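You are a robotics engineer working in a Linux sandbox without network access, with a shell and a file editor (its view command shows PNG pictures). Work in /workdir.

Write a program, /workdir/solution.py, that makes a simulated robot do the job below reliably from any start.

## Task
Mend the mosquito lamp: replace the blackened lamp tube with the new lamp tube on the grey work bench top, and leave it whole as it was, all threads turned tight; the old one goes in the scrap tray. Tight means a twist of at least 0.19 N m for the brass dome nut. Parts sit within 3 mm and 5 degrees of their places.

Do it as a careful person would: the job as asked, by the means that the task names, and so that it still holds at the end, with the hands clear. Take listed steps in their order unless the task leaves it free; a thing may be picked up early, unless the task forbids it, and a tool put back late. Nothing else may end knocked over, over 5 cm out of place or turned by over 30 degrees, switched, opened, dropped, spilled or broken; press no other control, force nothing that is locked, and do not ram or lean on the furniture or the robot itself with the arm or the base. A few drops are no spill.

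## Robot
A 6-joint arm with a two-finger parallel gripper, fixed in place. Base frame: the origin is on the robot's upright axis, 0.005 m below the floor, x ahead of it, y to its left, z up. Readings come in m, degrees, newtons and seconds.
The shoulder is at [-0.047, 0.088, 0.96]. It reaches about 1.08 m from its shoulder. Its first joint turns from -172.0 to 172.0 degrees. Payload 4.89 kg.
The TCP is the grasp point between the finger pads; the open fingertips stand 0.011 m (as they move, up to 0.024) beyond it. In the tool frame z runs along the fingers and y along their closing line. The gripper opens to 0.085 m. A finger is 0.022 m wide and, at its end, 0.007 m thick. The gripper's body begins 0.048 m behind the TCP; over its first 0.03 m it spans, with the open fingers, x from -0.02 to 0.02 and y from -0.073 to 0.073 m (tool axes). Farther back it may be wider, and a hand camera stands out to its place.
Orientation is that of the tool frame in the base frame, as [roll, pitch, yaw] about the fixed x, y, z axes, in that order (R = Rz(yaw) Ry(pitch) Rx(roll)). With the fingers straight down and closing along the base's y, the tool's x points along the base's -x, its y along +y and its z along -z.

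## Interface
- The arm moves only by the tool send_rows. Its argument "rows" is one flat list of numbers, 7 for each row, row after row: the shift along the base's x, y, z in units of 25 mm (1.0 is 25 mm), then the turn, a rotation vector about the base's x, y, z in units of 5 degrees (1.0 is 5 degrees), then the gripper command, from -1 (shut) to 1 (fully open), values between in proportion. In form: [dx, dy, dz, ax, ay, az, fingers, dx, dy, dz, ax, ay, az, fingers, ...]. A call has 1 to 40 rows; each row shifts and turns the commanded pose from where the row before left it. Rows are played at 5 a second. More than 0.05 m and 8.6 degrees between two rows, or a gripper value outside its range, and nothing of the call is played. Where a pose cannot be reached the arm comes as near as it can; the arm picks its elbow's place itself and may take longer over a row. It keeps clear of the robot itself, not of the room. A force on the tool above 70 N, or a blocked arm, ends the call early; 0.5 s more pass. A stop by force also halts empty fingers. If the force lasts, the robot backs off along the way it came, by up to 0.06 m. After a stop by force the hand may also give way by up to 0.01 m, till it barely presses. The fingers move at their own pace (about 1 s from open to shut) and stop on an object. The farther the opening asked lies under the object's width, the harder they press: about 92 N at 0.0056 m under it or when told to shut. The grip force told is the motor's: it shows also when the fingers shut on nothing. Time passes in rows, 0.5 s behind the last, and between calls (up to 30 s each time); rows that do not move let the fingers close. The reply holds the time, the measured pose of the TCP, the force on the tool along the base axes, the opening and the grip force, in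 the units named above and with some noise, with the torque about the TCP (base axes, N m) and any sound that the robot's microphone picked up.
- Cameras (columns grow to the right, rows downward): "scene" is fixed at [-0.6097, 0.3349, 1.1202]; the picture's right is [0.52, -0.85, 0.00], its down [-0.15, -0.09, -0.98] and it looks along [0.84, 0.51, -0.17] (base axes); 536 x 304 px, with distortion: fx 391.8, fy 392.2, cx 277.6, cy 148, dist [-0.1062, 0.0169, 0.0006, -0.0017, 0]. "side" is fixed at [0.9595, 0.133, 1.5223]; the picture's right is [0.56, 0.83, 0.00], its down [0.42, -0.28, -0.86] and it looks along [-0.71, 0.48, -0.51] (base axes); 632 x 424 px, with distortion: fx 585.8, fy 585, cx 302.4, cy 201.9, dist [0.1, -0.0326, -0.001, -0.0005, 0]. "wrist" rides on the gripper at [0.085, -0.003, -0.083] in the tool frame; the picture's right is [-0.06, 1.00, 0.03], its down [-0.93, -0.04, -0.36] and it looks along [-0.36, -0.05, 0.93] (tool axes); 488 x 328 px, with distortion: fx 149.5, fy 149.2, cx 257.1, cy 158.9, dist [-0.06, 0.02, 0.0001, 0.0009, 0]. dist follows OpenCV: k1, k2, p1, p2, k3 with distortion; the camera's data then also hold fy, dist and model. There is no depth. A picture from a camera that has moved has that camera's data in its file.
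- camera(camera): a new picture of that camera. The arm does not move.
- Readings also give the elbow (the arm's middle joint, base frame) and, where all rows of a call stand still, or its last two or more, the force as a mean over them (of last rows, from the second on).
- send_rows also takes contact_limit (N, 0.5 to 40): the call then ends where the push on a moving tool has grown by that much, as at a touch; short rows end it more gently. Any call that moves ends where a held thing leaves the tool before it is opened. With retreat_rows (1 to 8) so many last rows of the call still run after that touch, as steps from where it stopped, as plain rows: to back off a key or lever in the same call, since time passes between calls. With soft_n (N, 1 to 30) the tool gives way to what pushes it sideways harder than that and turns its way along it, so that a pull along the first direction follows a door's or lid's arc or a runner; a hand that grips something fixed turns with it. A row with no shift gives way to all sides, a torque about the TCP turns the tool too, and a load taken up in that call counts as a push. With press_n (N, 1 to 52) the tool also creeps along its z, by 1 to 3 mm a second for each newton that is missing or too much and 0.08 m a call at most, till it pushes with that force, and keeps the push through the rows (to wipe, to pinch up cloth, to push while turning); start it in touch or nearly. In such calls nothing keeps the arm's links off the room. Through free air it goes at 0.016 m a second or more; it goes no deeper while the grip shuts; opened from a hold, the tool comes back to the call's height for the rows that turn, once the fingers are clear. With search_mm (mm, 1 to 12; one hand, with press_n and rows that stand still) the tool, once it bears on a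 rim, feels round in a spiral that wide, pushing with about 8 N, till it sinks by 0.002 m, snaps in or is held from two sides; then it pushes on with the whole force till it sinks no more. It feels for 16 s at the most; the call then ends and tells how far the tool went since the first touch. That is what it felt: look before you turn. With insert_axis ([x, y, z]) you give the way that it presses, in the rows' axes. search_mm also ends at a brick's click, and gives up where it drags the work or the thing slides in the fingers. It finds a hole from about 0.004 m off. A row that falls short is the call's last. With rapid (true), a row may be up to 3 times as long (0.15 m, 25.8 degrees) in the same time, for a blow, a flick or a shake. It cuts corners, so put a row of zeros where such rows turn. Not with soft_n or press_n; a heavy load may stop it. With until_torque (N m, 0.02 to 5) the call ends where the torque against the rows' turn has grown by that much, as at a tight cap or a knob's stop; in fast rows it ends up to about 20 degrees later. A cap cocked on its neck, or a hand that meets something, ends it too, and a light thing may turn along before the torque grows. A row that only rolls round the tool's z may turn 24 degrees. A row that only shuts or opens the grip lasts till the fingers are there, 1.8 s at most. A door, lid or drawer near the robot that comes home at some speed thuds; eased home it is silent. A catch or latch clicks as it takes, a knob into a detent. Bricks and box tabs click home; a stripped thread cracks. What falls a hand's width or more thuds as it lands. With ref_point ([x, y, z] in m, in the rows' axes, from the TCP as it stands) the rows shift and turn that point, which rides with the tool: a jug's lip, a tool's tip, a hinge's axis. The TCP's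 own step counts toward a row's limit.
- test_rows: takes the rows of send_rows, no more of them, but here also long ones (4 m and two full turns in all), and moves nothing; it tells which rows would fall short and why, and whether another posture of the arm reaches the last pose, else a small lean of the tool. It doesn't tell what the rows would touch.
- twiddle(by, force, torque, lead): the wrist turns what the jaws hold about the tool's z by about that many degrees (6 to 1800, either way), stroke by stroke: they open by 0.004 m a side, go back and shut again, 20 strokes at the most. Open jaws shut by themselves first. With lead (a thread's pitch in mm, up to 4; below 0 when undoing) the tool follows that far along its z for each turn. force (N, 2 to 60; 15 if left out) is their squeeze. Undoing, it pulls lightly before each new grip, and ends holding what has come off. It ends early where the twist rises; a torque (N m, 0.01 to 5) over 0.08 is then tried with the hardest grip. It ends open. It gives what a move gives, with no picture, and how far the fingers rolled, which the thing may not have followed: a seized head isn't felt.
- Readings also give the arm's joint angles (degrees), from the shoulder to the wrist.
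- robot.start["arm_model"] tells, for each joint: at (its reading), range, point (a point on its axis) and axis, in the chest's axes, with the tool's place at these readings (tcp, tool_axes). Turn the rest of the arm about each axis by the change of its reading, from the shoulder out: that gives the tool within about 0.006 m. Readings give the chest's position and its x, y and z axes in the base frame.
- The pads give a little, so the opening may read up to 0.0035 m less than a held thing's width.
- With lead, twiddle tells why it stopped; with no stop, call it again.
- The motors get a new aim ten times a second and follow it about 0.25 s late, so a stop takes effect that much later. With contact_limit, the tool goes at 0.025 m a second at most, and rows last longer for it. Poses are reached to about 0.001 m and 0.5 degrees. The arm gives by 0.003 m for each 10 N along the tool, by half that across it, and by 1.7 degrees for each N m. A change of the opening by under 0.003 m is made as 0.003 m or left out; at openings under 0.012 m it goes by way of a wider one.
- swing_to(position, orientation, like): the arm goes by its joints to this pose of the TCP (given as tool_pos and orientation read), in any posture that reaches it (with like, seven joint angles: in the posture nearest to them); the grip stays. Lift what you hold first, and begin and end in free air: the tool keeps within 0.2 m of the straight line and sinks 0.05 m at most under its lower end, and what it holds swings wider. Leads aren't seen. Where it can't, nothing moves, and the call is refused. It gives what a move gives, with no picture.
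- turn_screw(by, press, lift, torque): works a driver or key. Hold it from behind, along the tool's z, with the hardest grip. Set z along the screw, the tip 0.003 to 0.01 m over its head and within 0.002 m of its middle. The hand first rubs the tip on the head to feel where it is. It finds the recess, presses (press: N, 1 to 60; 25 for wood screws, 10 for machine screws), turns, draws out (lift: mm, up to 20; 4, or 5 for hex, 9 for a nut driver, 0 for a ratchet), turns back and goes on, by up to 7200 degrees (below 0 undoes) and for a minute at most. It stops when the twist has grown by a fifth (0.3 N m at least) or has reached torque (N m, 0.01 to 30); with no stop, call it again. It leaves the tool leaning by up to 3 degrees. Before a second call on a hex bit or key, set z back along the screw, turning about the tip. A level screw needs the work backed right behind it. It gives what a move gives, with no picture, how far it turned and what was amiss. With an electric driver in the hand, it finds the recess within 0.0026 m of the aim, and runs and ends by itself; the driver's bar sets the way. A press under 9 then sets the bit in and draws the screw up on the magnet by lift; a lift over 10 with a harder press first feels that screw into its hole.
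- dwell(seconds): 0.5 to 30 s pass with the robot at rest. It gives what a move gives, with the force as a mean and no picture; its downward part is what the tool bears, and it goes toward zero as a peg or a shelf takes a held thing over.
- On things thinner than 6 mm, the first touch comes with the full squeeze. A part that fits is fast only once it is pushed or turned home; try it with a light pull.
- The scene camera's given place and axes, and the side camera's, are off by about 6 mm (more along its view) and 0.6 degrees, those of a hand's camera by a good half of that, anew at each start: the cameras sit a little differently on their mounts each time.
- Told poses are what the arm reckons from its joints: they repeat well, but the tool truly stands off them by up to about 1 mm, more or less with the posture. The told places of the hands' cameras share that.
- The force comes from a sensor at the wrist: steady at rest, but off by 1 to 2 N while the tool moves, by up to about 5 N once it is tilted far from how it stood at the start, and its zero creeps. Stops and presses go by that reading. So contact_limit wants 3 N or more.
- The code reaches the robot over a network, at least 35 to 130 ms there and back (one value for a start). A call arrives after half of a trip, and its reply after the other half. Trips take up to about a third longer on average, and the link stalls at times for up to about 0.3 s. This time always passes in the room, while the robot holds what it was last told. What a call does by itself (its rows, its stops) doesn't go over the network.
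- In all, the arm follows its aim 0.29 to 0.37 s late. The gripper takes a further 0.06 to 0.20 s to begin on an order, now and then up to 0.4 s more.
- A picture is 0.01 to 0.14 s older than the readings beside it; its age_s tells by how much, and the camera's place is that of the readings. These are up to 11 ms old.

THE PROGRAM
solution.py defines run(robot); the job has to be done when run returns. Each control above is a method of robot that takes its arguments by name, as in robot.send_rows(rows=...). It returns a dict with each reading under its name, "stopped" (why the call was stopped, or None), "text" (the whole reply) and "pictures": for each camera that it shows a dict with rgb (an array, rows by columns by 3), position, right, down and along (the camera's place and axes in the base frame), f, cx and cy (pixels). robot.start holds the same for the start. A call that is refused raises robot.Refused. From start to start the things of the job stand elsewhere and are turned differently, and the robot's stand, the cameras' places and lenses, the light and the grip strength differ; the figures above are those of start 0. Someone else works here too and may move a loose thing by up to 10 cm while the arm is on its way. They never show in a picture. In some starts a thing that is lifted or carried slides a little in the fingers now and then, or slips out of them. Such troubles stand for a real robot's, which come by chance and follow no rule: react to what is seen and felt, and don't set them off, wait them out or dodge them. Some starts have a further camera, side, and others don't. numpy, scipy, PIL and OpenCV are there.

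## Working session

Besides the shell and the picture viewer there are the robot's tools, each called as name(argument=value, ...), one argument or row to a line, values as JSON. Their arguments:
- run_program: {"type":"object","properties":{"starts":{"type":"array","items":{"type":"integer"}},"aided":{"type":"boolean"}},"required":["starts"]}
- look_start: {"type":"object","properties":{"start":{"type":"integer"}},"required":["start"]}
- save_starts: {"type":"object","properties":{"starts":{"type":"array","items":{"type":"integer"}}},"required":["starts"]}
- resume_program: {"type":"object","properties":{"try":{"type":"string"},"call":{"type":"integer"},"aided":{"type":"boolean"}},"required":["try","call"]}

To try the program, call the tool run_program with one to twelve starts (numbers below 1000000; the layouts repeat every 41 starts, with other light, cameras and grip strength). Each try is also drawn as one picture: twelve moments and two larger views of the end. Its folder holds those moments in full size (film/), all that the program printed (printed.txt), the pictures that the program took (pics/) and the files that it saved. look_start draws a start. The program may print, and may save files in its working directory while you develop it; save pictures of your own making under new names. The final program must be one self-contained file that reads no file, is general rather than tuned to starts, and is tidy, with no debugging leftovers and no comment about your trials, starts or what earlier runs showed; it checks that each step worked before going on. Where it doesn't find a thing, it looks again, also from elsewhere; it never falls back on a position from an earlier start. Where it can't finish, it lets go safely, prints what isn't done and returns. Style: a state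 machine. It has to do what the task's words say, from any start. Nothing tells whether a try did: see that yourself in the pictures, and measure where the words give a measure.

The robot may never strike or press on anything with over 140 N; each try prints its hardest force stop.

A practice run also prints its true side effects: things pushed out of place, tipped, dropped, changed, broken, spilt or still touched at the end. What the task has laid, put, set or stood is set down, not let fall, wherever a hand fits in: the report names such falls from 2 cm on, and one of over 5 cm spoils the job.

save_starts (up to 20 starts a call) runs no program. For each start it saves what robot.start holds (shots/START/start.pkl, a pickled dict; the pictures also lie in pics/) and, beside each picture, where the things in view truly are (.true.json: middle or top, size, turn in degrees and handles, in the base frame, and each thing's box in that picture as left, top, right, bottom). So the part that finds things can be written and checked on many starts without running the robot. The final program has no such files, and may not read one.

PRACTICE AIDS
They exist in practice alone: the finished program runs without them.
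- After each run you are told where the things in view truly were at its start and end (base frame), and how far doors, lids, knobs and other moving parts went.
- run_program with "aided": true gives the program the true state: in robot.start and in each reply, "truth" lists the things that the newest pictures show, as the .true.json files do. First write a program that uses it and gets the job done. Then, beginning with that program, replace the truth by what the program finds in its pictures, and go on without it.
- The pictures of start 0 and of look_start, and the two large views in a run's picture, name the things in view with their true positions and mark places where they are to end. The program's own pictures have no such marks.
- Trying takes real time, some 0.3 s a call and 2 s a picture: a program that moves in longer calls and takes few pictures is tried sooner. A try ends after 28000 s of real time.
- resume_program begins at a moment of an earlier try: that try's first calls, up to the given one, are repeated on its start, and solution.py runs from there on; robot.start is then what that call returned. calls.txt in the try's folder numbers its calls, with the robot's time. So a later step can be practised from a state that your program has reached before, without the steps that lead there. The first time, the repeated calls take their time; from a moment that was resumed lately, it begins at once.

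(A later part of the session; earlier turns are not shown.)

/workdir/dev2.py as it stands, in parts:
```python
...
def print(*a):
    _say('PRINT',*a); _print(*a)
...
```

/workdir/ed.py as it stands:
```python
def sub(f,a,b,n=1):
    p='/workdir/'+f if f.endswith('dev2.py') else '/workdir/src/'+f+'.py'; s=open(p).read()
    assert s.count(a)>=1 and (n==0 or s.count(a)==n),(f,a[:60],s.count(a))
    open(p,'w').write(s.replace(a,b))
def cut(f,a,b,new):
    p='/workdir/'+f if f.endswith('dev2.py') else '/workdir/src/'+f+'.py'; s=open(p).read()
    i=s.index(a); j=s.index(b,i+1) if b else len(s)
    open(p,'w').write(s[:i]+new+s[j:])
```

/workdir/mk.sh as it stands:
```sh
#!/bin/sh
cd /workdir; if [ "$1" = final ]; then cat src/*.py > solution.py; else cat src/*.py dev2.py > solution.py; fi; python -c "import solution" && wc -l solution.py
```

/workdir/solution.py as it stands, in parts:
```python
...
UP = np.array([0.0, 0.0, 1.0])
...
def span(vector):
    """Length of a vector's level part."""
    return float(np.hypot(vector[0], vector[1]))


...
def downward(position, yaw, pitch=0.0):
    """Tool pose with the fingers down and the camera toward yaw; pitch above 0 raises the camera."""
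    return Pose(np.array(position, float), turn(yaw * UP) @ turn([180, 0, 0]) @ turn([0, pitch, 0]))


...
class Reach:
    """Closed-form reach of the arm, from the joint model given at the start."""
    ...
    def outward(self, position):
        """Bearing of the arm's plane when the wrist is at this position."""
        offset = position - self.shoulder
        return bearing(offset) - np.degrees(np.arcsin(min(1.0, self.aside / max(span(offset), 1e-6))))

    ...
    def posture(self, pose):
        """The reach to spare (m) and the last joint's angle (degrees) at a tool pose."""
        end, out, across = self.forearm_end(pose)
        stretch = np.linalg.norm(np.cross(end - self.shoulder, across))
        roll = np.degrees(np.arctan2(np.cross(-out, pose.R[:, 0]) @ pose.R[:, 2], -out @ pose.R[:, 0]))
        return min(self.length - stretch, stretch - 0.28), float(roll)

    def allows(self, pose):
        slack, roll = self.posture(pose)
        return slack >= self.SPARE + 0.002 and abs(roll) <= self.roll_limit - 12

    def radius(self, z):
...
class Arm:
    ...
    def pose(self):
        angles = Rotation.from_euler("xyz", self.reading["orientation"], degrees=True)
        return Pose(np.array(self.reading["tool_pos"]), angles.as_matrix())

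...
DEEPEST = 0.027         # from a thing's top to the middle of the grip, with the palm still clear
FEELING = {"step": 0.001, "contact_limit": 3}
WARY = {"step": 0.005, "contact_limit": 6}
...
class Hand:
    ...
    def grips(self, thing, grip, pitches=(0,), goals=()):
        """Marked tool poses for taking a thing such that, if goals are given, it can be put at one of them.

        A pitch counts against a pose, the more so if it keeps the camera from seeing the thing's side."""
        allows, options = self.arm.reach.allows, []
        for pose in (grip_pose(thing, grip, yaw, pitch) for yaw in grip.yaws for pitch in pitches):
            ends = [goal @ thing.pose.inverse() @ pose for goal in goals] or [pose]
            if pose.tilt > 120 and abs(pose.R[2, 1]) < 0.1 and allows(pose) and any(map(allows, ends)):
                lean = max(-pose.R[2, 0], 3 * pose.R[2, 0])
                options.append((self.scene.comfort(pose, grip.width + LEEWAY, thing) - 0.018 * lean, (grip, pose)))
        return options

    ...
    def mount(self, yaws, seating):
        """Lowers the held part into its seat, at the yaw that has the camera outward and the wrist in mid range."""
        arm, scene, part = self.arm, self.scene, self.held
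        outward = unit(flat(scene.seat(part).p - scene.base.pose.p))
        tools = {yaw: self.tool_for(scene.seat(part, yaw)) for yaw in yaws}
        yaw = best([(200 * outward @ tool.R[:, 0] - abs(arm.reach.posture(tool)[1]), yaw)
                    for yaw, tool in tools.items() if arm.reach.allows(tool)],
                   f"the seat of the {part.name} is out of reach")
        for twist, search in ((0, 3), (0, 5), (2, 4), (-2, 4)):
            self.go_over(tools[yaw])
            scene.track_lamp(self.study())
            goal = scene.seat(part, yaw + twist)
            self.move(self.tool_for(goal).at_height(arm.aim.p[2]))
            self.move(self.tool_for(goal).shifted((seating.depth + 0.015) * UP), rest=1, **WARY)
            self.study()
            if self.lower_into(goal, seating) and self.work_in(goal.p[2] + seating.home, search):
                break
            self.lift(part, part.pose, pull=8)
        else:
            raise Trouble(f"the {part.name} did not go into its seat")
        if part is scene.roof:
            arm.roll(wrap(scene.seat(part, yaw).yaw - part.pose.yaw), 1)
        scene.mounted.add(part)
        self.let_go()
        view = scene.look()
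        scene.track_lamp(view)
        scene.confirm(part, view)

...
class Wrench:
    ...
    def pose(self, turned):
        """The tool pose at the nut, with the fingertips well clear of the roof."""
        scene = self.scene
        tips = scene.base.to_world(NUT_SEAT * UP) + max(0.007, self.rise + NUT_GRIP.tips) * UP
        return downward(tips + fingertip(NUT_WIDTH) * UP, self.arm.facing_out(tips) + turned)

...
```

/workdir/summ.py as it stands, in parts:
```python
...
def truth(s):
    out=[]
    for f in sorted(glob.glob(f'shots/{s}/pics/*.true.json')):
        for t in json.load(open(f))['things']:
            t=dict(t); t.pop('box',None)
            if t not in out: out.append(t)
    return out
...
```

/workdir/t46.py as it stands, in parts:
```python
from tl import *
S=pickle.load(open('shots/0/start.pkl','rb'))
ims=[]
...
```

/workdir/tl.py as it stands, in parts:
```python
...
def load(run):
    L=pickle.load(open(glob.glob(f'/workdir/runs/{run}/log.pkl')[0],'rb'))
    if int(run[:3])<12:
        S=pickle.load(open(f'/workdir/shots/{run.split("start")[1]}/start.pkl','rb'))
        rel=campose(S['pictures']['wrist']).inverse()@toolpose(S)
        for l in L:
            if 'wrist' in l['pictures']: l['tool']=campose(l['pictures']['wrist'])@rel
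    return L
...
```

run_program(
  starts=[357,358],
)

```text
start 357: the program ran to its end; ended at 1037 s after 493 calls; force stops 0; side effects: none; picture: runs/054_start357/film.png
truly, at the start (base frame, m): mosquito lamp base middle [0.395, 0.476, 0.814], turned -66.0 degrees; lamp tube middle [0.446, 0.647, 0.784], turned 111.0 degrees; lamp tube middle [0.386, 0.495, 0.802], turned -66.0 degrees; lamp cage middle [0.395, 0.476, 0.808], turned -66.0 degrees; lamp roof middle [0.395, 0.476, 0.866], turned -66.0 degrees; brass dome nut middle [0.395, 0.476, 0.887], turned -66.0 degrees; blackened lamp tube middle [0.404, 0.457, 0.802], turned -66.0 degrees; scrap tray top [0.544, 0.63, 0.742], turned 49.0 degrees; tennis ball middle [0.167, 0.648, 0.775], turned -10.0 degrees; brown lost property dish middle [0.167, 0.648, 0.751], turned -10.0 degrees; thumb nut middle [0.091, 0.761, 0.749], turned 5.0 degrees; teal pump head middle [0.123, 0.826, 0.749], turned -12.0 degrees; pink pump middle [0.23, 0.889, 0.802], turned -37.0 degrees; yellow pump head middle [0.224, 0.822, 0.749], turned -90.0 degrees; thumb nut middle [0.006, 0.83, 0.749], turned -77.0 degrees; yellow pump middle [0.186, 0.923, 0.802], turned -37.0 degrees
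truly, at the end (base frame, m): mosquito lamp base middle [0.397, 0.476, 0.814], turned -66.0 degrees; lamp tube middle [0.405, 0.457, 0.802], turned 113.0 degrees; lamp tube middle [0.388, 0.496, 0.802], turned -66.0 degrees; lamp cage middle [0.397, 0.476, 0.808], turned -66.0 degrees; lamp roof middle [0.396, 0.477, 0.866], turned -66.0 degrees; brass dome nut middle [0.397, 0.476, 0.887], turned 42.0 degrees; blackened lamp tube middle [0.547, 0.631, 0.749], turned 48.0 degrees; scrap tray top [0.542, 0.628, 0.742], turned 49.0 degrees; scrap tray middle [0.542, 0.628, 0.753], turned 49.0 degrees; tennis ball middle [0.167, 0.648, 0.775], turned -10.0 degrees; brown lost property dish middle [0.167, 0.648, 0.751], turned -10.0 degrees
The lamp is mended; its nut took a twist of 0.26 N m.

start 358: the program ran to its end; ended at 1003 s after 453 calls; force stops 0; side effects: none; picture: runs/054_start358/film.png
truly, at the start (base frame, m): mosquito lamp base middle [0.129, 0.748, 0.823], turned 18.0 degrees; lamp tube middle [-0.062, 0.94, 0.793], turned -46.0 degrees; lamp tube middle [0.109, 0.742, 0.812], turned 18.0 degrees; lamp cage middle [0.129, 0.748, 0.818], turned 18.0 degrees; lamp roof middle [0.129, 0.748, 0.876], turned 18.0 degrees; brass dome nut middle [0.129, 0.748, 0.897], turned -80.0 degrees; blackened lamp tube middle [0.149, 0.755, 0.812], turned 18.0 degrees; scrap tray top [0.258, 0.876, 0.752], turned -2.0 degrees; tennis ball middle [-0.218, 0.854, 0.785], turned -25.0 degrees
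truly, at the end (base frame, m): mosquito lamp base middle [0.129, 0.748, 0.823], turned 18.0 degrees; lamp tube middle [0.149, 0.755, 0.812], turned 17.0 degrees; lamp tube middle [0.109, 0.742, 0.812], turned 18.0 degrees; lamp cage middle [0.129, 0.748, 0.818], turned 18.0 degrees; lamp roof middle [0.129, 0.749, 0.876], turned 18.0 degrees; brass dome nut middle [0.129, 0.748, 0.896], turned 14.0 degrees; blackened lamp tube middle [0.255, 0.873, 0.759], turned 178.0 degrees; scrap tray top [0.258, 0.876, 0.752], turned -2.0 degrees; scrap tray middle [0.258, 0.876, 0.762], turned -2.0 degrees; lamp leaflet middle [0.118, 1.093, 0.881], turned -3.0 degrees
The lamp is mended; its nut took a twist of 0.30 N m.
```

run_program(
  starts=[31,32,33,34,35,36,37,38,39,40],
)

```text
start 31: the program ran to its end; ended at 1018 s after 470 calls; force stops 0; side effects: none; picture: runs/055_start31/film.png
truly, at the start (base frame, m): mosquito lamp base middle [0.006, 0.825, 0.825], turned 41.0 degrees; lamp tube middle [-0.076, 0.618, 0.794], turned 74.0 degrees; lamp tube middle [-0.011, 0.811, 0.813], turned 41.0 degrees; lamp cage middle [0.006, 0.825, 0.82], turned 41.0 degrees; lamp roof middle [0.006, 0.825, 0.879], turned 41.0 degrees; brass dome nut middle [0.006, 0.825, 0.901], turned -158.0 degrees; blackened lamp tube middle [0.022, 0.84, 0.813], turned 41.0 degrees; scrap tray top [0.05, 0.63, 0.751], turned 100.0 degrees
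truly, at the end (base frame, m): mosquito lamp base middle [0.005, 0.825, 0.825], turned 41.0 degrees; lamp tube middle [0.022, 0.839, 0.813], turned -139.0 degrees; lamp tube middle [-0.011, 0.811, 0.813], turned 41.0 degrees; lamp cage middle [0.005, 0.825, 0.82], turned 41.0 degrees; lamp roof middle [0.005, 0.826, 0.879], turned 42.0 degrees; brass dome nut middle [0.005, 0.825, 0.901], turned 77.0 degrees; blackened lamp tube middle [0.05, 0.635, 0.765], turned 10.0 degrees; scrap tray top [0.05, 0.629, 0.751], turned 100.0 degrees; lamp leaflet middle [-0.022, 1.052, 0.883], turned -5.0 degrees; scrap tray middle [0.05, 0.629, 0.761], turned 100.0 degrees
The lamp is mended; its nut took a twist of 0.33 N m.

start 32: the program ran to its end; ended at 1003 s after 450 calls; force stops 0; side effects: none; picture: runs/055_start32/film.png
truly, at the start (base frame, m): mosquito lamp base middle [0.366, 0.577, 0.816], turned -50.0 degrees; lamp tube middle [0.269, 0.545, 0.784], turned 51.0 degrees; lamp tube middle [0.351, 0.595, 0.803], turned -50.0 degrees; lamp cage middle [0.366, 0.577, 0.81], turned -50.0 degrees; lamp roof middle [0.366, 0.577, 0.871], turned -50.0 degrees; brass dome nut middle [0.366, 0.577, 0.893], turned -50.0 degrees; blackened lamp tube middle [0.38, 0.56, 0.803], turned -50.0 degrees; scrap tray top [0.443, 0.737, 0.739], turned -10.0 degrees; tennis ball middle [0.059, 0.703, 0.772], turned -18.0 degrees; brown lost property dish middle [0.059, 0.703, 0.748], turned -18.0 degrees; thumb nut middle [-0.041, 0.766, 0.745], turned -85.0 degrees; yellow pump head middle [0.096, 0.868, 0.745], turned -49.0 degrees; teal pump head middle [-0.01, 0.862, 0.745], turned -32.0 degrees; thumb nut middle [-0.069, 0.844, 0.745], turned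 -14.0 degrees; pink pump middle [0.12, 0.954, 0.792], turned -31.0 degrees
truly, at the end (base frame, m): mosquito lamp base middle [0.366, 0.577, 0.816], turned -50.0 degrees; lamp tube middle [0.381, 0.56, 0.803], turned 130.0 degrees; lamp tube middle [0.351, 0.595, 0.803], turned -50.0 degrees; lamp cage middle [0.366, 0.578, 0.81], turned -50.0 degrees; lamp roof middle [0.365, 0.577, 0.871], turned -50.0 degrees; brass dome nut middle [0.366, 0.577, 0.893], turned -72.0 degrees; blackened lamp tube middle [0.436, 0.73, 0.747], turned 171.0 degrees; scrap tray top [0.443, 0.737, 0.739], turned -10.0 degrees; scrap tray middle [0.443, 0.737, 0.75], turned -10.0 degrees; tennis ball middle [0.059, 0.703, 0.772], turned -18.0 degrees
The lamp is mended; its nut took a twist of 0.31 N m.

start 33: the program ran to its end; ended at 1039 s after 484 calls; force stops 0; side effects: none; picture: runs/055_start33/film.png
truly, at the start (base frame, m): mosquito lamp base middle [0.442, 0.568, 0.814], turned -50.0 degrees; lamp tube middle [0.309, 0.568, 0.783], turned -118.0 degrees; lamp tube middle [0.428, 0.585, 0.802], turned -50.0 degrees; lamp cage middle [0.442, 0.568, 0.809], turned -50.0 degrees; lamp roof middle [0.442, 0.568, 0.867], turned -50.0 degrees; brass dome nut middle [0.442, 0.568, 0.888], turned -50.0 degrees; blackened lamp tube middle [0.456, 0.551, 0.802], turned -50.0 degrees; scrap tray top [0.551, 0.4, 0.741], turned -91.0 degrees; tennis ball middle [0.18, 0.714, 0.774], turned -22.0 degrees; brown lost property dish middle [0.18, 0.714, 0.75], turned -22.0 degrees; yellow pump head middle [0.309, 0.764, 0.748], turned 7.0 degrees; thumb nut middle [0.186, 0.806, 0.747], turned -41.0 degrees; pink pump middle [0.343, 0.885, 0.799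], turned -44.0 degrees; thumb nut middle [0.107, 0.807, 0.747], turned -6.0 degrees; yellow pump middle [0.304, 0.922, 0.799], turned -44.0 degrees; pink pump head middle [0.155, 0.868, 0.748], turned -87.0 degrees
truly, at the end (base frame, m): mosquito lamp base middle [0.442, 0.568, 0.814], turned -50.0 degrees; lamp tube middle [0.456, 0.552, 0.802], turned -50.0 degrees; lamp tube middle [0.428, 0.585, 0.802], turned -50.0 degrees; lamp cage middle [0.442, 0.568, 0.809], turned -49.0 degrees; lamp roof middle [0.442, 0.568, 0.867], turned -50.0 degrees; brass dome nut middle [0.442, 0.568, 0.888], turned -84.0 degrees; blackened lamp tube middle [0.551, 0.403, 0.748], turned 89.0 degrees; scrap tray top [0.551, 0.399, 0.741], turned -91.0 degrees; scrap tray middle [0.551, 0.399, 0.75], turned -91.0 degrees; lamp leaflet middle [0.723, 0.684, 0.86], turned -23.0 degrees; yellow pump head middle [0.309, 0.764, 0.748], turned 7.0 degrees; pink pump middle [0.343, 0.885, 0.799], turned -44.0 degrees; tennis ball middle [0.18, 0.714, 0.774], turned -22.0 degrees; brown lost property dish middle [0.18, 0.714, 0.75], turned -22.0 degrees
The lamp is mended; its nut took a twist of 0.30 N m.

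start 34: the program ran to its end; ended at 1067 s after 503 calls; force stops 0; side effects: none; picture: runs/055_start34/film.png
truly, at the start (base frame, m): mosquito lamp base middle [0.374, 0.646, 0.809], turned 42.0 degrees; lamp tube middle [0.372, 0.506, 0.778], turned 153.0 degrees; lamp tube middle [0.358, 0.631, 0.797], turned 42.0 degrees; lamp cage middle [0.374, 0.646, 0.804], turned 42.0 degrees; lamp roof middle [0.374, 0.646, 0.863], turned 42.0 degrees; brass dome nut middle [0.374, 0.646, 0.885], turned 42.0 degrees; blackened lamp tube middle [0.39, 0.66, 0.797], turned 42.0 degrees; scrap tray top [0.578, 0.586, 0.736], turned -14.0 degrees
truly, at the end (base frame, m): mosquito lamp base middle [0.374, 0.646, 0.809], turned 42.0 degrees; lamp tube middle [0.39, 0.661, 0.797], turned -137.0 degrees; lamp tube middle [0.358, 0.631, 0.797], turned 42.0 degrees; lamp cage middle [0.374, 0.646, 0.804], turned 43.0 degrees; lamp roof middle [0.374, 0.645, 0.863], turned 43.0 degrees; brass dome nut middle [0.374, 0.646, 0.885], turned -15.0 degrees; blackened lamp tube middle [0.584, 0.576, 0.743], turned 157.0 degrees; scrap tray top [0.578, 0.586, 0.736], turned -14.0 degrees; scrap tray middle [0.578, 0.586, 0.746], turned -14.0 degrees; lamp leaflet middle [0.501, 0.942, 0.866], turned -29.0 degrees; tennis ball middle [0.096, 0.709, 0.768], turned -34.0 degrees; brown lost property dish middle [0.096, 0.709, 0.744], turned -34.0 degrees
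fit_roof: the roof is not where it was
The lamp is mended; its nut took a twist of 0.36 N m.

start 35: the program ran to its end; ended at 1032 s after 477 calls; force stops 0; side effects: none; picture: runs/055_start35/film.png
truly, at the start (base frame, m): mosquito lamp base middle [0.01, 0.797, 0.812], turned 19.0 degrees; lamp tube middle [-0.116, 0.897, 0.781], turned 62.0 degrees; lamp tube middle [-0.011, 0.79, 0.8], turned 19.0 degrees; lamp cage middle [0.01, 0.797, 0.807], turned 19.0 degrees; lamp roof middle [0.01, 0.797, 0.867], turned 19.0 degrees; brass dome nut middle [0.01, 0.797, 0.889], turned 19.0 degrees; blackened lamp tube middle [0.031, 0.805, 0.8], turned 19.0 degrees; scrap tray top [0.203, 0.793, 0.738], turned -10.0 degrees; tennis ball middle [-0.276, 0.659, 0.77], turned -5.0 degrees; brown lost property dish middle [-0.276, 0.659, 0.746], turned -5.0 degrees
truly, at the end (base frame, m): mosquito lamp base middle [0.01, 0.798, 0.812], turned 15.0 degrees; lamp tube middle [0.031, 0.804, 0.8], turned -165.0 degrees; lamp tube middle [-0.011, 0.793, 0.8], turned 15.0 degrees; lamp cage middle [0.01, 0.799, 0.807], turned 15.0 degrees; lamp roof middle [0.01, 0.798, 0.867], turned 16.0 degrees; brass dome nut middle [0.01, 0.798, 0.889], turned 23.0 degrees; blackened lamp tube middle [0.211, 0.792, 0.745], turned 171.0 degrees; scrap tray top [0.199, 0.794, 0.738], turned -11.0 degrees; lamp leaflet middle [0.069, 1.065, 0.863], turned -6.0 degrees; scrap tray middle [0.199, 0.794, 0.748], turned -11.0 degrees; tennis ball middle [-0.276, 0.659, 0.77], turned -5.0 degrees
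The lamp is mended; its nut took a twist of 0.41 N m.

start 36: the program ran to its end; ended at 943 s after 427 calls; force stops 0; side effects: none; picture: runs/055_start36/film.png
truly, at the start (base frame, m): mosquito lamp base middle [0.212, 0.845, 0.812], turned 1.0 degrees; lamp tube middle [0.309, 0.723, 0.78], turned -13.0 degrees; lamp tube middle [0.19, 0.844, 0.8], turned 1.0 degrees; lamp cage middle [0.212, 0.845, 0.807], turned 1.0 degrees; lamp roof middle [0.212, 0.845, 0.867], turned 1.0 degrees; brass dome nut middle [0.212, 0.845, 0.889], turned 104.0 degrees; blackened lamp tube middle [0.235, 0.845, 0.8], turned 1.0 degrees; scrap tray top [0.432, 0.786, 0.737], turned -8.0 degrees
truly, at the end (base frame, m): mosquito lamp base middle [0.213, 0.844, 0.812], turned 1.0 degrees; lamp tube middle [0.235, 0.845, 0.8], turned -179.0 degrees; lamp tube middle [0.19, 0.844, 0.8], turned 1.0 degrees; lamp cage middle [0.213, 0.845, 0.807], turned 1.0 degrees; lamp roof middle [0.213, 0.844, 0.866], turned 1.0 degrees; brass dome nut middle [0.213, 0.844, 0.888], turned 136.0 degrees; blackened lamp tube middle [0.427, 0.786, 0.744], turned 172.0 degrees; scrap tray top [0.432, 0.786, 0.737], turned -8.0 degrees; lamp leaflet middle [0.329, 1.077, 0.872], turned -11.0 degrees; scrap tray middle [0.432, 0.786, 0.748], turned -8.0 degrees; pink pump middle [-0.125, 0.94, 0.795], turned -10.0 degrees; tennis ball middle [-0.088, 0.743, 0.77], turned -46.0 degrees; yellow pump head middle [-0.105, 0.879, 0.744], turned -28.0 degrees
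The lamp is mended; its nut took a twist of 0.31 N m.

start 37: the program ran to its end; ended at 357 s after 168 calls; force stops 0; side effects: none; picture: runs/055_start37/film.png
truly, at the start (base frame, m): mosquito lamp base middle [0.288, 0.865, 0.829], turned -40.0 degrees; lamp tube middle [0.19, 0.755, 0.797], turned 161.0 degrees; lamp tube middle [0.271, 0.88, 0.817], turned -40.0 degrees; lamp cage middle [0.288, 0.865, 0.823], turned -40.0 degrees; lamp roof middle [0.288, 0.865, 0.884], turned -40.0 degrees; brass dome nut middle [0.288, 0.865, 0.905], turned -40.0 degrees; blackened lamp tube middle [0.305, 0.851, 0.817], turned -40.0 degrees; scrap tray top [0.472, 0.617, 0.754], turned -122.0 degrees
truly, at the end (base frame, m): mosquito lamp base middle [0.288, 0.865, 0.829], turned -40.0 degrees; lamp tube middle [0.19, 0.755, 0.797], turned 161.0 degrees; lamp tube middle [0.271, 0.88, 0.817], turned -40.0 degrees; lamp cage middle [0.288, 0.865, 0.823], turned -40.0 degrees; lamp roof middle [0.288, 0.865, 0.884], turned -40.0 degrees; brass dome nut middle [0.304, 0.73, 0.76], turned -23.0 degrees; blackened lamp tube middle [0.305, 0.851, 0.817], turned -40.0 degrees; scrap tray top [0.472, 0.617, 0.754], turned -122.0 degrees; pink pump middle [0.145, 1.004, 0.814], turned -34.0 degrees; yellow pump head middle [0.143, 0.912, 0.761], turned -3.0 degrees; tennis ball middle [0.075, 0.79, 0.786], turned -25.0 degrees; lamp leaflet middle [0.545, 0.894, 0.882], turned -33.0 degrees; yellow pump middle [0.099, 1.035, 0.814], turned -34.0 degrees; brown lost property dish middle [0.075, 0.79, 0.762], turned -25.0 degrees; teal pump head middle [0.08, 0.931, 0.761], turned 7.0 degrees; teal pump middle [0.053, 1.066, 0.814], turned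 -34.0 degrees
remove_roof: the roof is out of reach
remove_roof: the roof is out of reach
remove_roof: the roof is out of reach
remove_roof: the roof is out of reach
remove_roof: the roof is out of reach
remove_roof: the roof is out of reach
Not done: the new tube is not on the lamp; the dome nut is not on the lamp; the blackened tube is not in the scrap tray; the dome nut is not tightened

start 38: the program ran to its end; ended at 934 s after 451 calls; force stops 0; side effects: none; picture: runs/055_start38/film.png
truly, at the start (base frame, m): mosquito lamp base middle [0.489, 0.539, 0.82], turned -48.0 degrees; lamp tube middle [0.586, 0.682, 0.787], turned -153.0 degrees; lamp tube middle [0.474, 0.556, 0.807], turned -48.0 degrees; lamp cage middle [0.489, 0.539, 0.814], turned -48.0 degrees; lamp roof middle [0.489, 0.539, 0.876], turned -48.0 degrees; brass dome nut middle [0.489, 0.539, 0.9], turned -133.0 degrees; blackened lamp tube middle [0.505, 0.522, 0.807], turned -48.0 degrees; scrap tray top [0.672, 0.513, 0.743], turned -136.0 degrees
truly, at the end (base frame, m): mosquito lamp base middle [0.49, 0.539, 0.82], turned -48.0 degrees; lamp tube middle [0.505, 0.522, 0.807], turned -48.0 degrees; lamp tube middle [0.474, 0.556, 0.807], turned -48.0 degrees; lamp cage middle [0.49, 0.539, 0.814], turned -48.0 degrees; lamp roof middle [0.49, 0.539, 0.876], turned -47.0 degrees; brass dome nut middle [0.49, 0.539, 0.898], turned -93.0 degrees; blackened lamp tube middle [0.667, 0.508, 0.75], turned -136.0 degrees; scrap tray top [0.672, 0.513, 0.743], turned -136.0 degrees; scrap tray middle [0.672, 0.513, 0.753], turned -136.0 degrees; tennis ball middle [0.283, 0.72, 0.776], turned 5.0 degrees; brown lost property dish middle [0.283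, 0.72, 0.752], turned 5.0 degrees; lamp leaflet middle [0.736, 0.806, 0.877], turned -53.0 degrees
The lamp is mended; its nut took a twist of 0.35 N m.

start 39: the program ran to its end; ended at 1049 s after 453 calls; force stops 0; side effects: none; picture: runs/055_start39/film.png
truly, at the start (base frame, m): mosquito lamp base middle [0.123, 0.788, 0.825], turned 17.0 degrees; lamp tube middle [-0.002, 0.732, 0.792], turned 148.0 degrees; lamp tube middle [0.101, 0.781, 0.812], turned 17.0 degrees; lamp cage middle [0.123, 0.788, 0.819], turned 17.0 degrees; lamp roof middle [0.123, 0.788, 0.881], turned 17.0 degrees; brass dome nut middle [0.123, 0.788, 0.903], turned -53.0 degrees; blackened lamp tube middle [0.144, 0.794, 0.812], turned 17.0 degrees; scrap tray top [0.232, 0.945, 0.748], turned -5.0 degrees
truly, at the end (base frame, m): mosquito lamp base middle [0.123, 0.788, 0.825], turned 17.0 degrees; lamp tube middle [0.145, 0.794, 0.812], turned -163.0 degrees; lamp tube middle [0.101, 0.781, 0.812], turned 17.0 degrees; lamp cage middle [0.122, 0.788, 0.819], turned 17.0 degrees; lamp roof middle [0.122, 0.788, 0.88], turned 18.0 degrees; brass dome nut middle [0.123, 0.788, 0.903], turned -63.0 degrees; blackened lamp tube middle [0.227, 0.948, 0.755], turned 175.0 degrees; scrap tray top [0.234, 0.945, 0.748], turned -5.0 degrees; scrap tray middle [0.234, 0.945, 0.758], turned -5.0 degrees; lamp leaflet middle [-0.058, 1.072, 0.872], turned -8.0 degrees; tennis ball middle [-0.2, 0.754, 0.781], turned -2.0 degrees
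The lamp is mended; its nut took a twist of 0.30 N m.

start 40: the program ran to its end; ended at 968 s after 461 calls; force stops 0; side effects: none; picture: runs/055_start40/film.png
truly, at the start (base frame, m): mosquito lamp base middle [0.501, 0.609, 0.811], turned -25.0 degrees; lamp tube middle [0.499, 0.759, 0.78], turned -45.0 degrees; lamp tube middle [0.481, 0.619, 0.799], turned -25.0 degrees; lamp cage middle [0.501, 0.609, 0.806], turned -25.0 degrees; lamp roof middle [0.501, 0.609, 0.866], turned -25.0 degrees; brass dome nut middle [0.501, 0.609, 0.888], turned -25.0 degrees; blackened lamp tube middle [0.522, 0.6, 0.799], turned -25.0 degrees; scrap tray top [0.722, 0.58, 0.736], turned -46.0 degrees
truly, at the end (base frame, m): mosquito lamp base middle [0.501, 0.609, 0.811], turned -25.0 degrees; lamp tube middle [0.522, 0.6, 0.799], turned -26.0 degrees; lamp tube middle [0.481, 0.619, 0.799], turned -25.0 degrees; lamp cage middle [0.502, 0.61, 0.806], turned -25.0 degrees; lamp roof middle [0.502, 0.609, 0.866], turned -25.0 degrees; brass dome nut middle [0.501, 0.609, 0.888], turned -77.0 degrees; blackened lamp tube middle [0.728, 0.57, 0.743], turned 134.0 degrees; scrap tray top [0.722, 0.58, 0.736], turned -46.0 degrees; scrap tray middle [0.722, 0.58, 0.745], turned -46.0 degrees; tennis ball middle [0.294, 0.787, 0.769], turned -52.0 degrees; lamp leaflet middle [0.689, 0.895, 0.873], turned -34.0 degrees; brown lost property dish middle [0.294, 0.787, 0.745], turned -52.0 degrees
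The lamp is mended; its nut took a twist of 0.34 N m.
```

View /workdir/runs/055_start37/film.png

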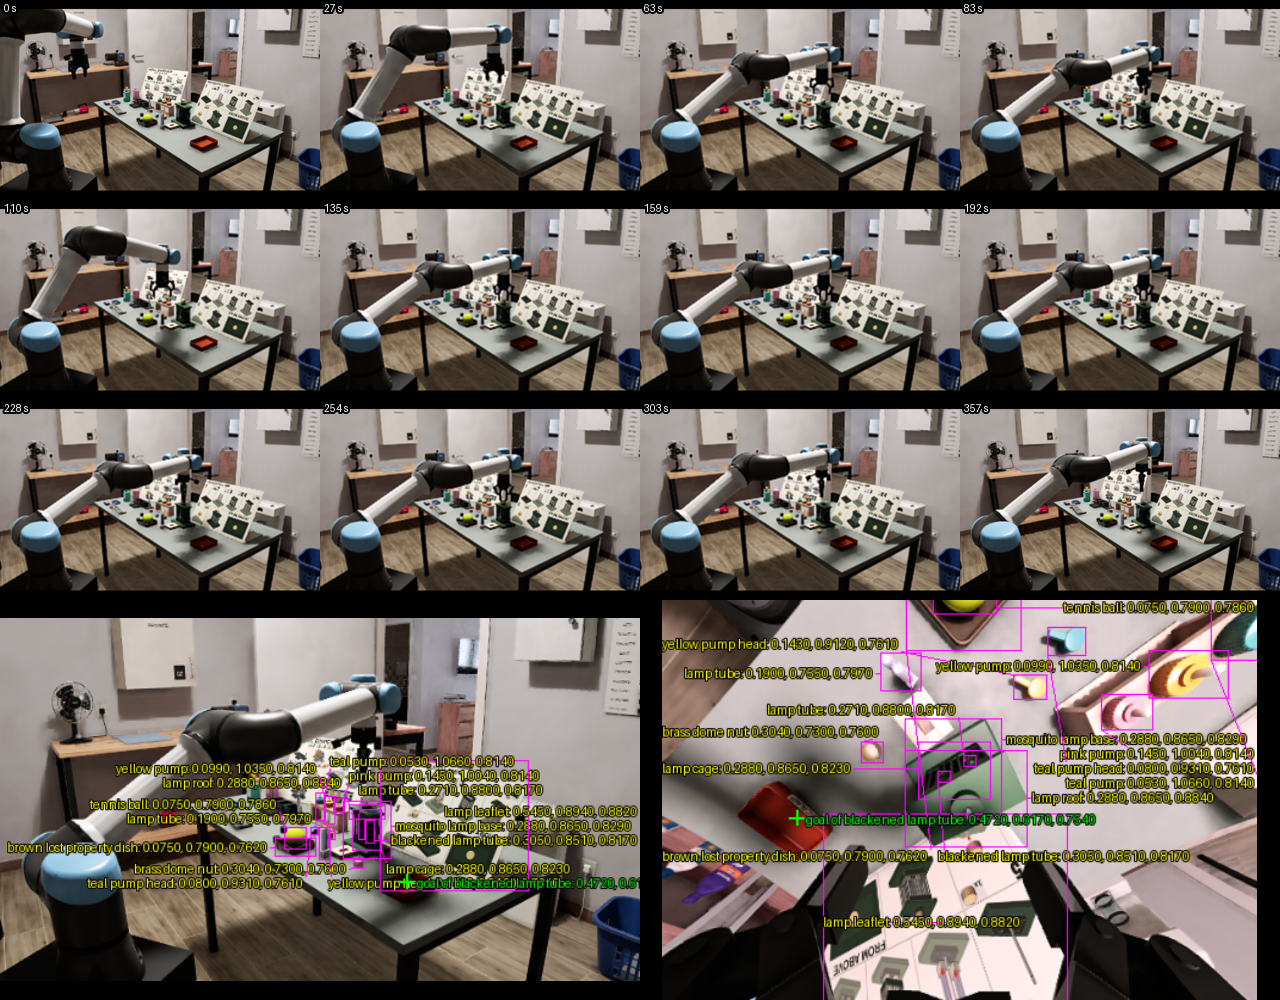

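save_starts(
  starts=[37,78,119,160,201,242],
)

```text
shots/37: start.pkl, pics/000_scene.true.json, pics/000_wrist.true.json, pics/000_side.true.json
shots/78: start.pkl, pics/000_scene.true.json, pics/000_wrist.true.json, pics/000_side.true.json
shots/119: start.pkl, pics/000_scene.true.json, pics/000_wrist.true.json, pics/000_side.true.json
shots/160: start.pkl, pics/000_scene.true.json, pics/000_wrist.true.json, pics/000_side.true.json
shots/201: start.pkl, pics/000_scene.true.json, pics/000_wrist.true.json, pics/000_side.true.json
shots/242: start.pkl, pics/000_scene.true.json, pics/000_wrist.true.json, pics/000_side.true.json
```

```bash
cd /workdir && md5sum solution.py && cat > t66.py <<'E'
import glob,pickle,json,numpy as np,sys
from solution import *
rows=[]
for d in glob.glob('shots/*'):
    st=pickle.load(open(d+'/start.pkl','rb')); R=Reach(st); T={}
    for f in glob.glob(d+'/pics/*.true.json'):
        j=json.load(open(f)); j=j if isinstance(j,list) else j.get('things',j)
        for t in j:
            if 'centre' in t: T.setdefault(t['name'],[]).append(t)
    if 'brass dome nut' not in T: continue
    n=np.array(T['brass dome nut'][0]['centre'])
    def sl(p): return 1e3*R.posture(downward(p,R.outward(p)+180))[0]
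    tubes=[np.array(t['centre']) for t in T.get('lamp tube',[]) if span(np.array(t['centre'])-n)>0.04]
    rows.append((sl(n+0.021*UP),int(d[6:]),int(d[6:])%41,span(n-R.shoulder),sl(n+0.002*UP),sl(n+0.04*UP),sl(n-0.04*UP),sl(n+0.115*UP),sl(tubes[0]+0.048*UP) if tubes else 0,n[2]))
print(R.shoulder,R.length,R.ahead,R.aside,R.hand)
for r in sorted(rows)[:25]: print('nut %.1f start %d lay %d r %.3f roof %.1f roofup %.1f cage %.1f cageup %.1f tube %.1f z %.3f'%r)
E
python t66.py
```

```text
31f9a266c45a35bb17e92426ec749df6  solution.py
[6.000e-02 1.000e-04 9.601e-01] 0.8169632522471186 0.0999374042385468 0.1340250181465119 0.24209888999999998
nut 5.2 start 37 lay 37 r 0.895 roof 9.9 roofup 0.1 cage 18.7 cageup -23.8 tube 150.3 z 0.905
nut 5.3 start 242 lay 37 r 0.895 roof 9.9 roofup 0.2 cage 18.7 cageup -23.7 tube 150.4 z 0.905
nut 5.4 start 78 lay 37 r 0.895 roof 10.1 roofup 0.4 cage 18.9 cageup -23.6 tube 150.5 z 0.905
nut 5.5 start 160 lay 37 r 0.894 roof 10.2 roofup 0.5 cage 19.0 cageup -23.5 tube 150.6 z 0.905
nut 5.6 start 201 lay 37 r 0.894 roof 10.3 roofup 0.6 cage 19.1 cageup -23.4 tube 150.6 z 0.905
nut 5.6 start 119 lay 37 r 0.894 roof 10.3 roofup 0.6 cage 19.1 cageup -23.4 tube 150.7 z 0.905
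nut 14.3 start 220 lay 15 r 0.887 roof 18.8 roofup 9.3 cage 27.4 cageup -14.3 tube 135.8 z 0.898
nut 14.4 start 179 lay 15 r 0.887 roof 19.0 roofup 9.5 cage 27.5 cageup -14.1 tube 136.0 z 0.898
nut 14.5 start 15 lay 15 r 0.887 roof 19.1 roofup 9.5 cage 27.6 cageup -14.0 tube 136.0 z 0.898
nut 14.6 start 261 lay 15 r 0.887 roof 19.1 roofup 9.6 cage 27.7 cageup -14.0 tube 136.1 z 0.898
nut 14.6 start 138 lay 15 r 0.887 roof 19.2 roofup 9.6 cage 27.7 cageup -13.9 tube 136.1 z 0.898
nut 23.6 start 231 lay 26 r 0.878 roof 28.2 roofup 18.5 cage 36.8 cageup -5.3 tube -67.7 z 0.898
nut 23.7 start 190 lay 26 r 0.878 roof 28.3 roofup 18.7 cage 36.9 cageup -5.2 tube -67.7 z 0.898
nut 23.7 start 149 lay 26 r 0.878 roof 28.3 roofup 18.7 cage 37.0 cageup -5.1 tube -67.6 z 0.898
nut 43.7 start 167 lay 3 r 0.857 roof 48.4 roofup 38.5 cage 57.4 cageup 14.0 tube 38.5 z 0.899
nut 43.8 start 3 lay 3 r 0.857 roof 48.5 roofup 38.6 cage 57.5 cageup 14.1 tube 38.6 z 0.899
nut 43.8 start 126 lay 3 r 0.857 roof 48.6 roofup 38.7 cage 57.5 cageup 14.1 tube 38.7 z 0.899
nut 44.0 start 208 lay 3 r 0.857 roof 48.7 roofup 38.8 cage 57.6 cageup 14.3 tube 38.8 z 0.899
nut 44.1 start 249 lay 3 r 0.857 roof 48.8 roofup 38.9 cage 57.7 cageup 14.4 tube 38.9 z 0.899
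nut 69.4 start 206 lay 1 r 0.831 roof 74.3 roofup 64.0 cage 83.5 cageup 38.7 tube -62.1 z 0.899
nut 69.5 start 1 lay 1 r 0.831 roof 74.4 roofup 64.1 cage 83.6 cageup 38.8 tube -61.9 z 0.899
nut 69.6 start 247 lay 1 r 0.830 roof 74.5 roofup 64.3 cage 83.8 cageup 38.9 tube -61.8 z 0.899
nut 69.7 start 165 lay 1 r 0.830 roof 74.6 roofup 64.3 cage 83.8 cageup 39.0 tube -61.7 z 0.899
nut 69.7 start 124 lay 1 r 0.830 roof 74.6 roofup 64.4 cage 83.9 cageup 39.0 tube -61.7 z 0.899
nut 72.7 start 144 lay 21 r 0.831 roof 77.3 roofup 67.7 cage 85.8 cageup 43.5 tube 177.3 z 0.886
```

```bash
cd /workdir && rm -rf src_bak_055 && cp -r src src_bak_055 && cp solution.py solution_055.txt && python - <<'E'
from ed import *
sub('b_arm','''    def allows(self, pose):
        slack, roll = self.posture(pose)
        return slack >= self.SPARE + 0.002 and abs(roll) <= self.roll_limit - 12
''','''    def allows(self, pose, lean=0.0):
        """Whether a pose is within reach when the tool may lean off it by so many degrees."""
        slack, roll = self.posture(pose)
        return slack + self.hand * np.radians(lean) >= self.SPARE + 0.002 and abs(roll) <= self.roll_limit - 12
''')
sub('i_hand','''FEELING = {''','''SEAT_LEAN = 4.0         # degrees that the hand may lean to reach a seat on the lamp
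FEELING = {''')
sub('i_hand','''            if pose.tilt > 120 and abs(pose.R[2, 1]) < 0.1 and allows(pose) and any(map(allows, ends)):
''','''            if (pose.tilt > 120 and abs(pose.R[2, 1]) < 0.1 and any(allows(end, SEAT_LEAN) for end in ends)
                    and (allows(pose) or thing in self.scene.mounted)):
''')
sub('i_hand','''if arm.reach.allows(tool)],''','''if arm.reach.allows(tool, SEAT_LEAN)],''')
E
./mk.sh; awk 'length>120' src/*.py
```

```text
1949 solution.py
```

run_program(
  starts=[37,78,119,160],
  aided=true,
)

```text
start 37: the program ran to its end; ended at 1010 s after 468 calls; force stops 0; side effects: none; picture: runs/057_start37/film.png
truly, at the start (base frame, m): mosquito lamp base middle [0.288, 0.865, 0.829], turned -40.0 degrees; lamp tube middle [0.19, 0.755, 0.797], turned 161.0 degrees; lamp tube middle [0.271, 0.88, 0.817], turned -40.0 degrees; lamp cage middle [0.288, 0.865, 0.823], turned -40.0 degrees; lamp roof middle [0.288, 0.865, 0.884], turned -40.0 degrees; brass dome nut middle [0.288, 0.865, 0.905], turned -40.0 degrees; blackened lamp tube middle [0.305, 0.851, 0.817], turned -40.0 degrees; scrap tray top [0.472, 0.617, 0.754], turned -122.0 degrees
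truly, at the end (base frame, m): mosquito lamp base middle [0.287, 0.865, 0.829], turned -39.0 degrees; lamp tube middle [0.304, 0.85, 0.817], turned -39.0 degrees; lamp tube middle [0.27, 0.879, 0.817], turned -39.0 degrees; lamp cage middle [0.288, 0.865, 0.823], turned -39.0 degrees; lamp roof middle [0.287, 0.864, 0.884], turned -39.0 degrees; brass dome nut middle [0.287, 0.865, 0.905], turned -31.0 degrees; blackened lamp tube middle [0.476, 0.62, 0.761], turned 58.0 degrees; scrap tray top [0.472, 0.617, 0.754], turned -122.0 degrees; pink pump middle [0.145, 1.004, 0.814], turned -34.0 degrees; yellow pump head middle [0.143, 0.912, 0.761], turned -3.0 degrees; yellow pump middle [0.099, 1.035, 0.814], turned -34.0 degrees; tennis ball middle [0.075, 0.79, 0.786], turned -25.0 degrees; lamp leaflet middle [0.545, 0.894, 0.882], turned -33.0 degrees; brown lost property dish middle [0.075, 0.79, 0.762], turned -25.0 degrees; teal pump head middle [0.08, 0.931, 0.761], turned 7.0 degrees; teal pump middle [0.053, 1.066, 0.814], turned -34.0 degrees
The lamp is mended; its nut took a twist of 0.30 N m.

start 78: the program ran to its end; ended at 899 s after 425 calls; force stops 0; side effects: none; picture: runs/057_start78/film.png
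truly, at the start (base frame, m): mosquito lamp base middle [0.288, 0.865, 0.829], turned -40.0 degrees; lamp tube middle [0.19, 0.755, 0.797], turned 161.0 degrees; lamp tube middle [0.271, 0.88, 0.817], turned -40.0 degrees; lamp cage middle [0.288, 0.865, 0.823], turned -40.0 degrees; lamp roof middle [0.288, 0.865, 0.884], turned -40.0 degrees; brass dome nut middle [0.288, 0.865, 0.905], turned -40.0 degrees; blackened lamp tube middle [0.305, 0.851, 0.817], turned -40.0 degrees; scrap tray top [0.472, 0.617, 0.754], turned -122.0 degrees; scrap tray middle [0.472, 0.617, 0.764], turned -122.0 degrees
truly, at the end (base frame, m): mosquito lamp base middle [0.288, 0.866, 0.829], turned -39.0 degrees; lamp tube middle [0.305, 0.851, 0.817], turned -39.0 degrees; lamp tube middle [0.271, 0.88, 0.817], turned -40.0 degrees; lamp cage middle [0.288, 0.865, 0.823], turned -40.0 degrees; lamp roof middle [0.288, 0.866, 0.884], turned -40.0 degrees; brass dome nut middle [0.288, 0.866, 0.905], turned -16.0 degrees; blackened lamp tube middle [0.473, 0.616, 0.761], turned -123.0 degrees; scrap tray top [0.472, 0.617, 0.754], turned -122.0 degrees; pink pump middle [0.145, 1.004, 0.814], turned -34.0 degrees; yellow pump head middle [0.143, 0.912, 0.761], turned -3.0 degrees; lamp leaflet middle [0.545, 0.894, 0.882], turned -33.0 degrees; tennis ball middle [0.075, 0.79, 0.786], turned -25.0 degrees; yellow pump middle [0.099, 1.035, 0.814], turned -34.0 degrees; brown lost property dish middle [0.075, 0.79, 0.762], turned -25.0 degrees; teal pump head middle [0.08, 0.931, 0.761], turned 7.0 degrees; teal pump middle [0.053, 1.066, 0.814], turned -34.0 degrees
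The lamp is mended; its nut took a twist of 0.33 N m.

start 119: the program ran to its end; ended at 959 s after 461 calls; force stops 0; side effects: none; picture: runs/057_start119/film.png
truly, at the start (base frame, m): mosquito lamp base middle [0.288, 0.865, 0.829], turned -40.0 degrees; lamp tube middle [0.19, 0.755, 0.797], turned 161.0 degrees; lamp tube middle [0.271, 0.88, 0.817], turned -40.0 degrees; lamp cage middle [0.288, 0.865, 0.823], turned -40.0 degrees; lamp roof middle [0.288, 0.865, 0.884], turned -40.0 degrees; brass dome nut middle [0.288, 0.865, 0.905], turned -40.0 degrees; blackened lamp tube middle [0.305, 0.851, 0.817], turned -40.0 degrees; scrap tray top [0.472, 0.617, 0.754], turned -122.0 degrees; tennis ball middle [0.075, 0.79, 0.786], turned -25.0 degrees; brown lost property dish middle [0.075, 0.79, 0.762], turned -25.0 degrees
truly, at the end (base frame, m): mosquito lamp base middle [0.289, 0.867, 0.829], turned -43.0 degrees; lamp tube middle [0.306, 0.851, 0.817], turned -42.0 degrees; lamp tube middle [0.273, 0.882, 0.817], turned -43.0 degrees; lamp cage middle [0.29, 0.866, 0.823], turned -43.0 degrees; lamp roof middle [0.289, 0.867, 0.884], turned -43.0 degrees; brass dome nut middle [0.289, 0.867, 0.905], turned -30.0 degrees; blackened lamp tube middle [0.474, 0.616, 0.761], turned 58.0 degrees; scrap tray top [0.472, 0.617, 0.754], turned -122.0 degrees; pink pump middle [0.145, 1.004, 0.814], turned -34.0 degrees; yellow pump head middle [0.143, 0.912, 0.761], turned -3.0 degrees; lamp leaflet middle [0.545, 0.894, 0.882], turned -33.0 degrees; yellow pump middle [0.099, 1.035, 0.814], turned -34.0 degrees; tennis ball middle [0.075, 0.79, 0.786], turned -25.0 degrees; brown lost property dish middle [0.075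, 0.79, 0.762], turned -25.0 degrees; teal pump head middle [0.08, 0.931, 0.761], turned 7.0 degrees; teal pump middle [0.053, 1.066, 0.814], turned -34.0 degrees
The lamp is mended; its nut took a twist of 0.36 N m.

start 160: the program ran to its end; ended at 945 s after 434 calls; force stops 0; side effects: none; picture: runs/057_start160/film.png
truly, at the start (base frame, m): mosquito lamp base middle [0.288, 0.865, 0.829], turned -40.0 degrees; lamp tube middle [0.19, 0.755, 0.797], turned 161.0 degrees; lamp tube middle [0.271, 0.88, 0.817], turned -40.0 degrees; lamp cage middle [0.288, 0.865, 0.823], turned -40.0 degrees; lamp roof middle [0.288, 0.865, 0.884], turned -40.0 degrees; brass dome nut middle [0.288, 0.865, 0.905], turned -40.0 degrees; blackened lamp tube middle [0.305, 0.851, 0.817], turned -40.0 degrees; scrap tray top [0.472, 0.617, 0.754], turned -122.0 degrees; scrap tray middle [0.472, 0.617, 0.764], turned -122.0 degrees
truly, at the end (base frame, m): mosquito lamp base middle [0.288, 0.865, 0.829], turned -40.0 degrees; lamp tube middle [0.305, 0.851, 0.817], turned -39.0 degrees; lamp tube middle [0.27, 0.879, 0.817], turned -40.0 degrees; lamp cage middle [0.288, 0.864, 0.823], turned -40.0 degrees; lamp roof middle [0.287, 0.866, 0.884], turned -39.0 degrees; brass dome nut middle [0.288, 0.865, 0.905], turned -21.0 degrees; blackened lamp tube middle [0.477, 0.621, 0.761], turned 57.0 degrees; scrap tray top [0.472, 0.617, 0.754], turned -122.0 degrees; pink pump middle [0.145, 1.004, 0.814], turned -34.0 degrees; yellow pump head middle [0.143, 0.912, 0.761], turned -3.0 degrees; lamp leaflet middle [0.545, 0.894, 0.882], turned -33.0 degrees; yellow pump middle [0.099, 1.035, 0.814], turned -34.0 degrees; tennis ball middle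 [0.075, 0.79, 0.786], turned -25.0 degrees; brown lost property dish middle [0.075, 0.79, 0.762], turned -25.0 degrees; teal pump head middle [0.08, 0.931, 0.761], turned 7.0 degrees; teal pump middle [0.053, 1.066, 0.814], turned -34.0 degrees
The lamp is mended; its nut took a twist of 0.39 N m.
```

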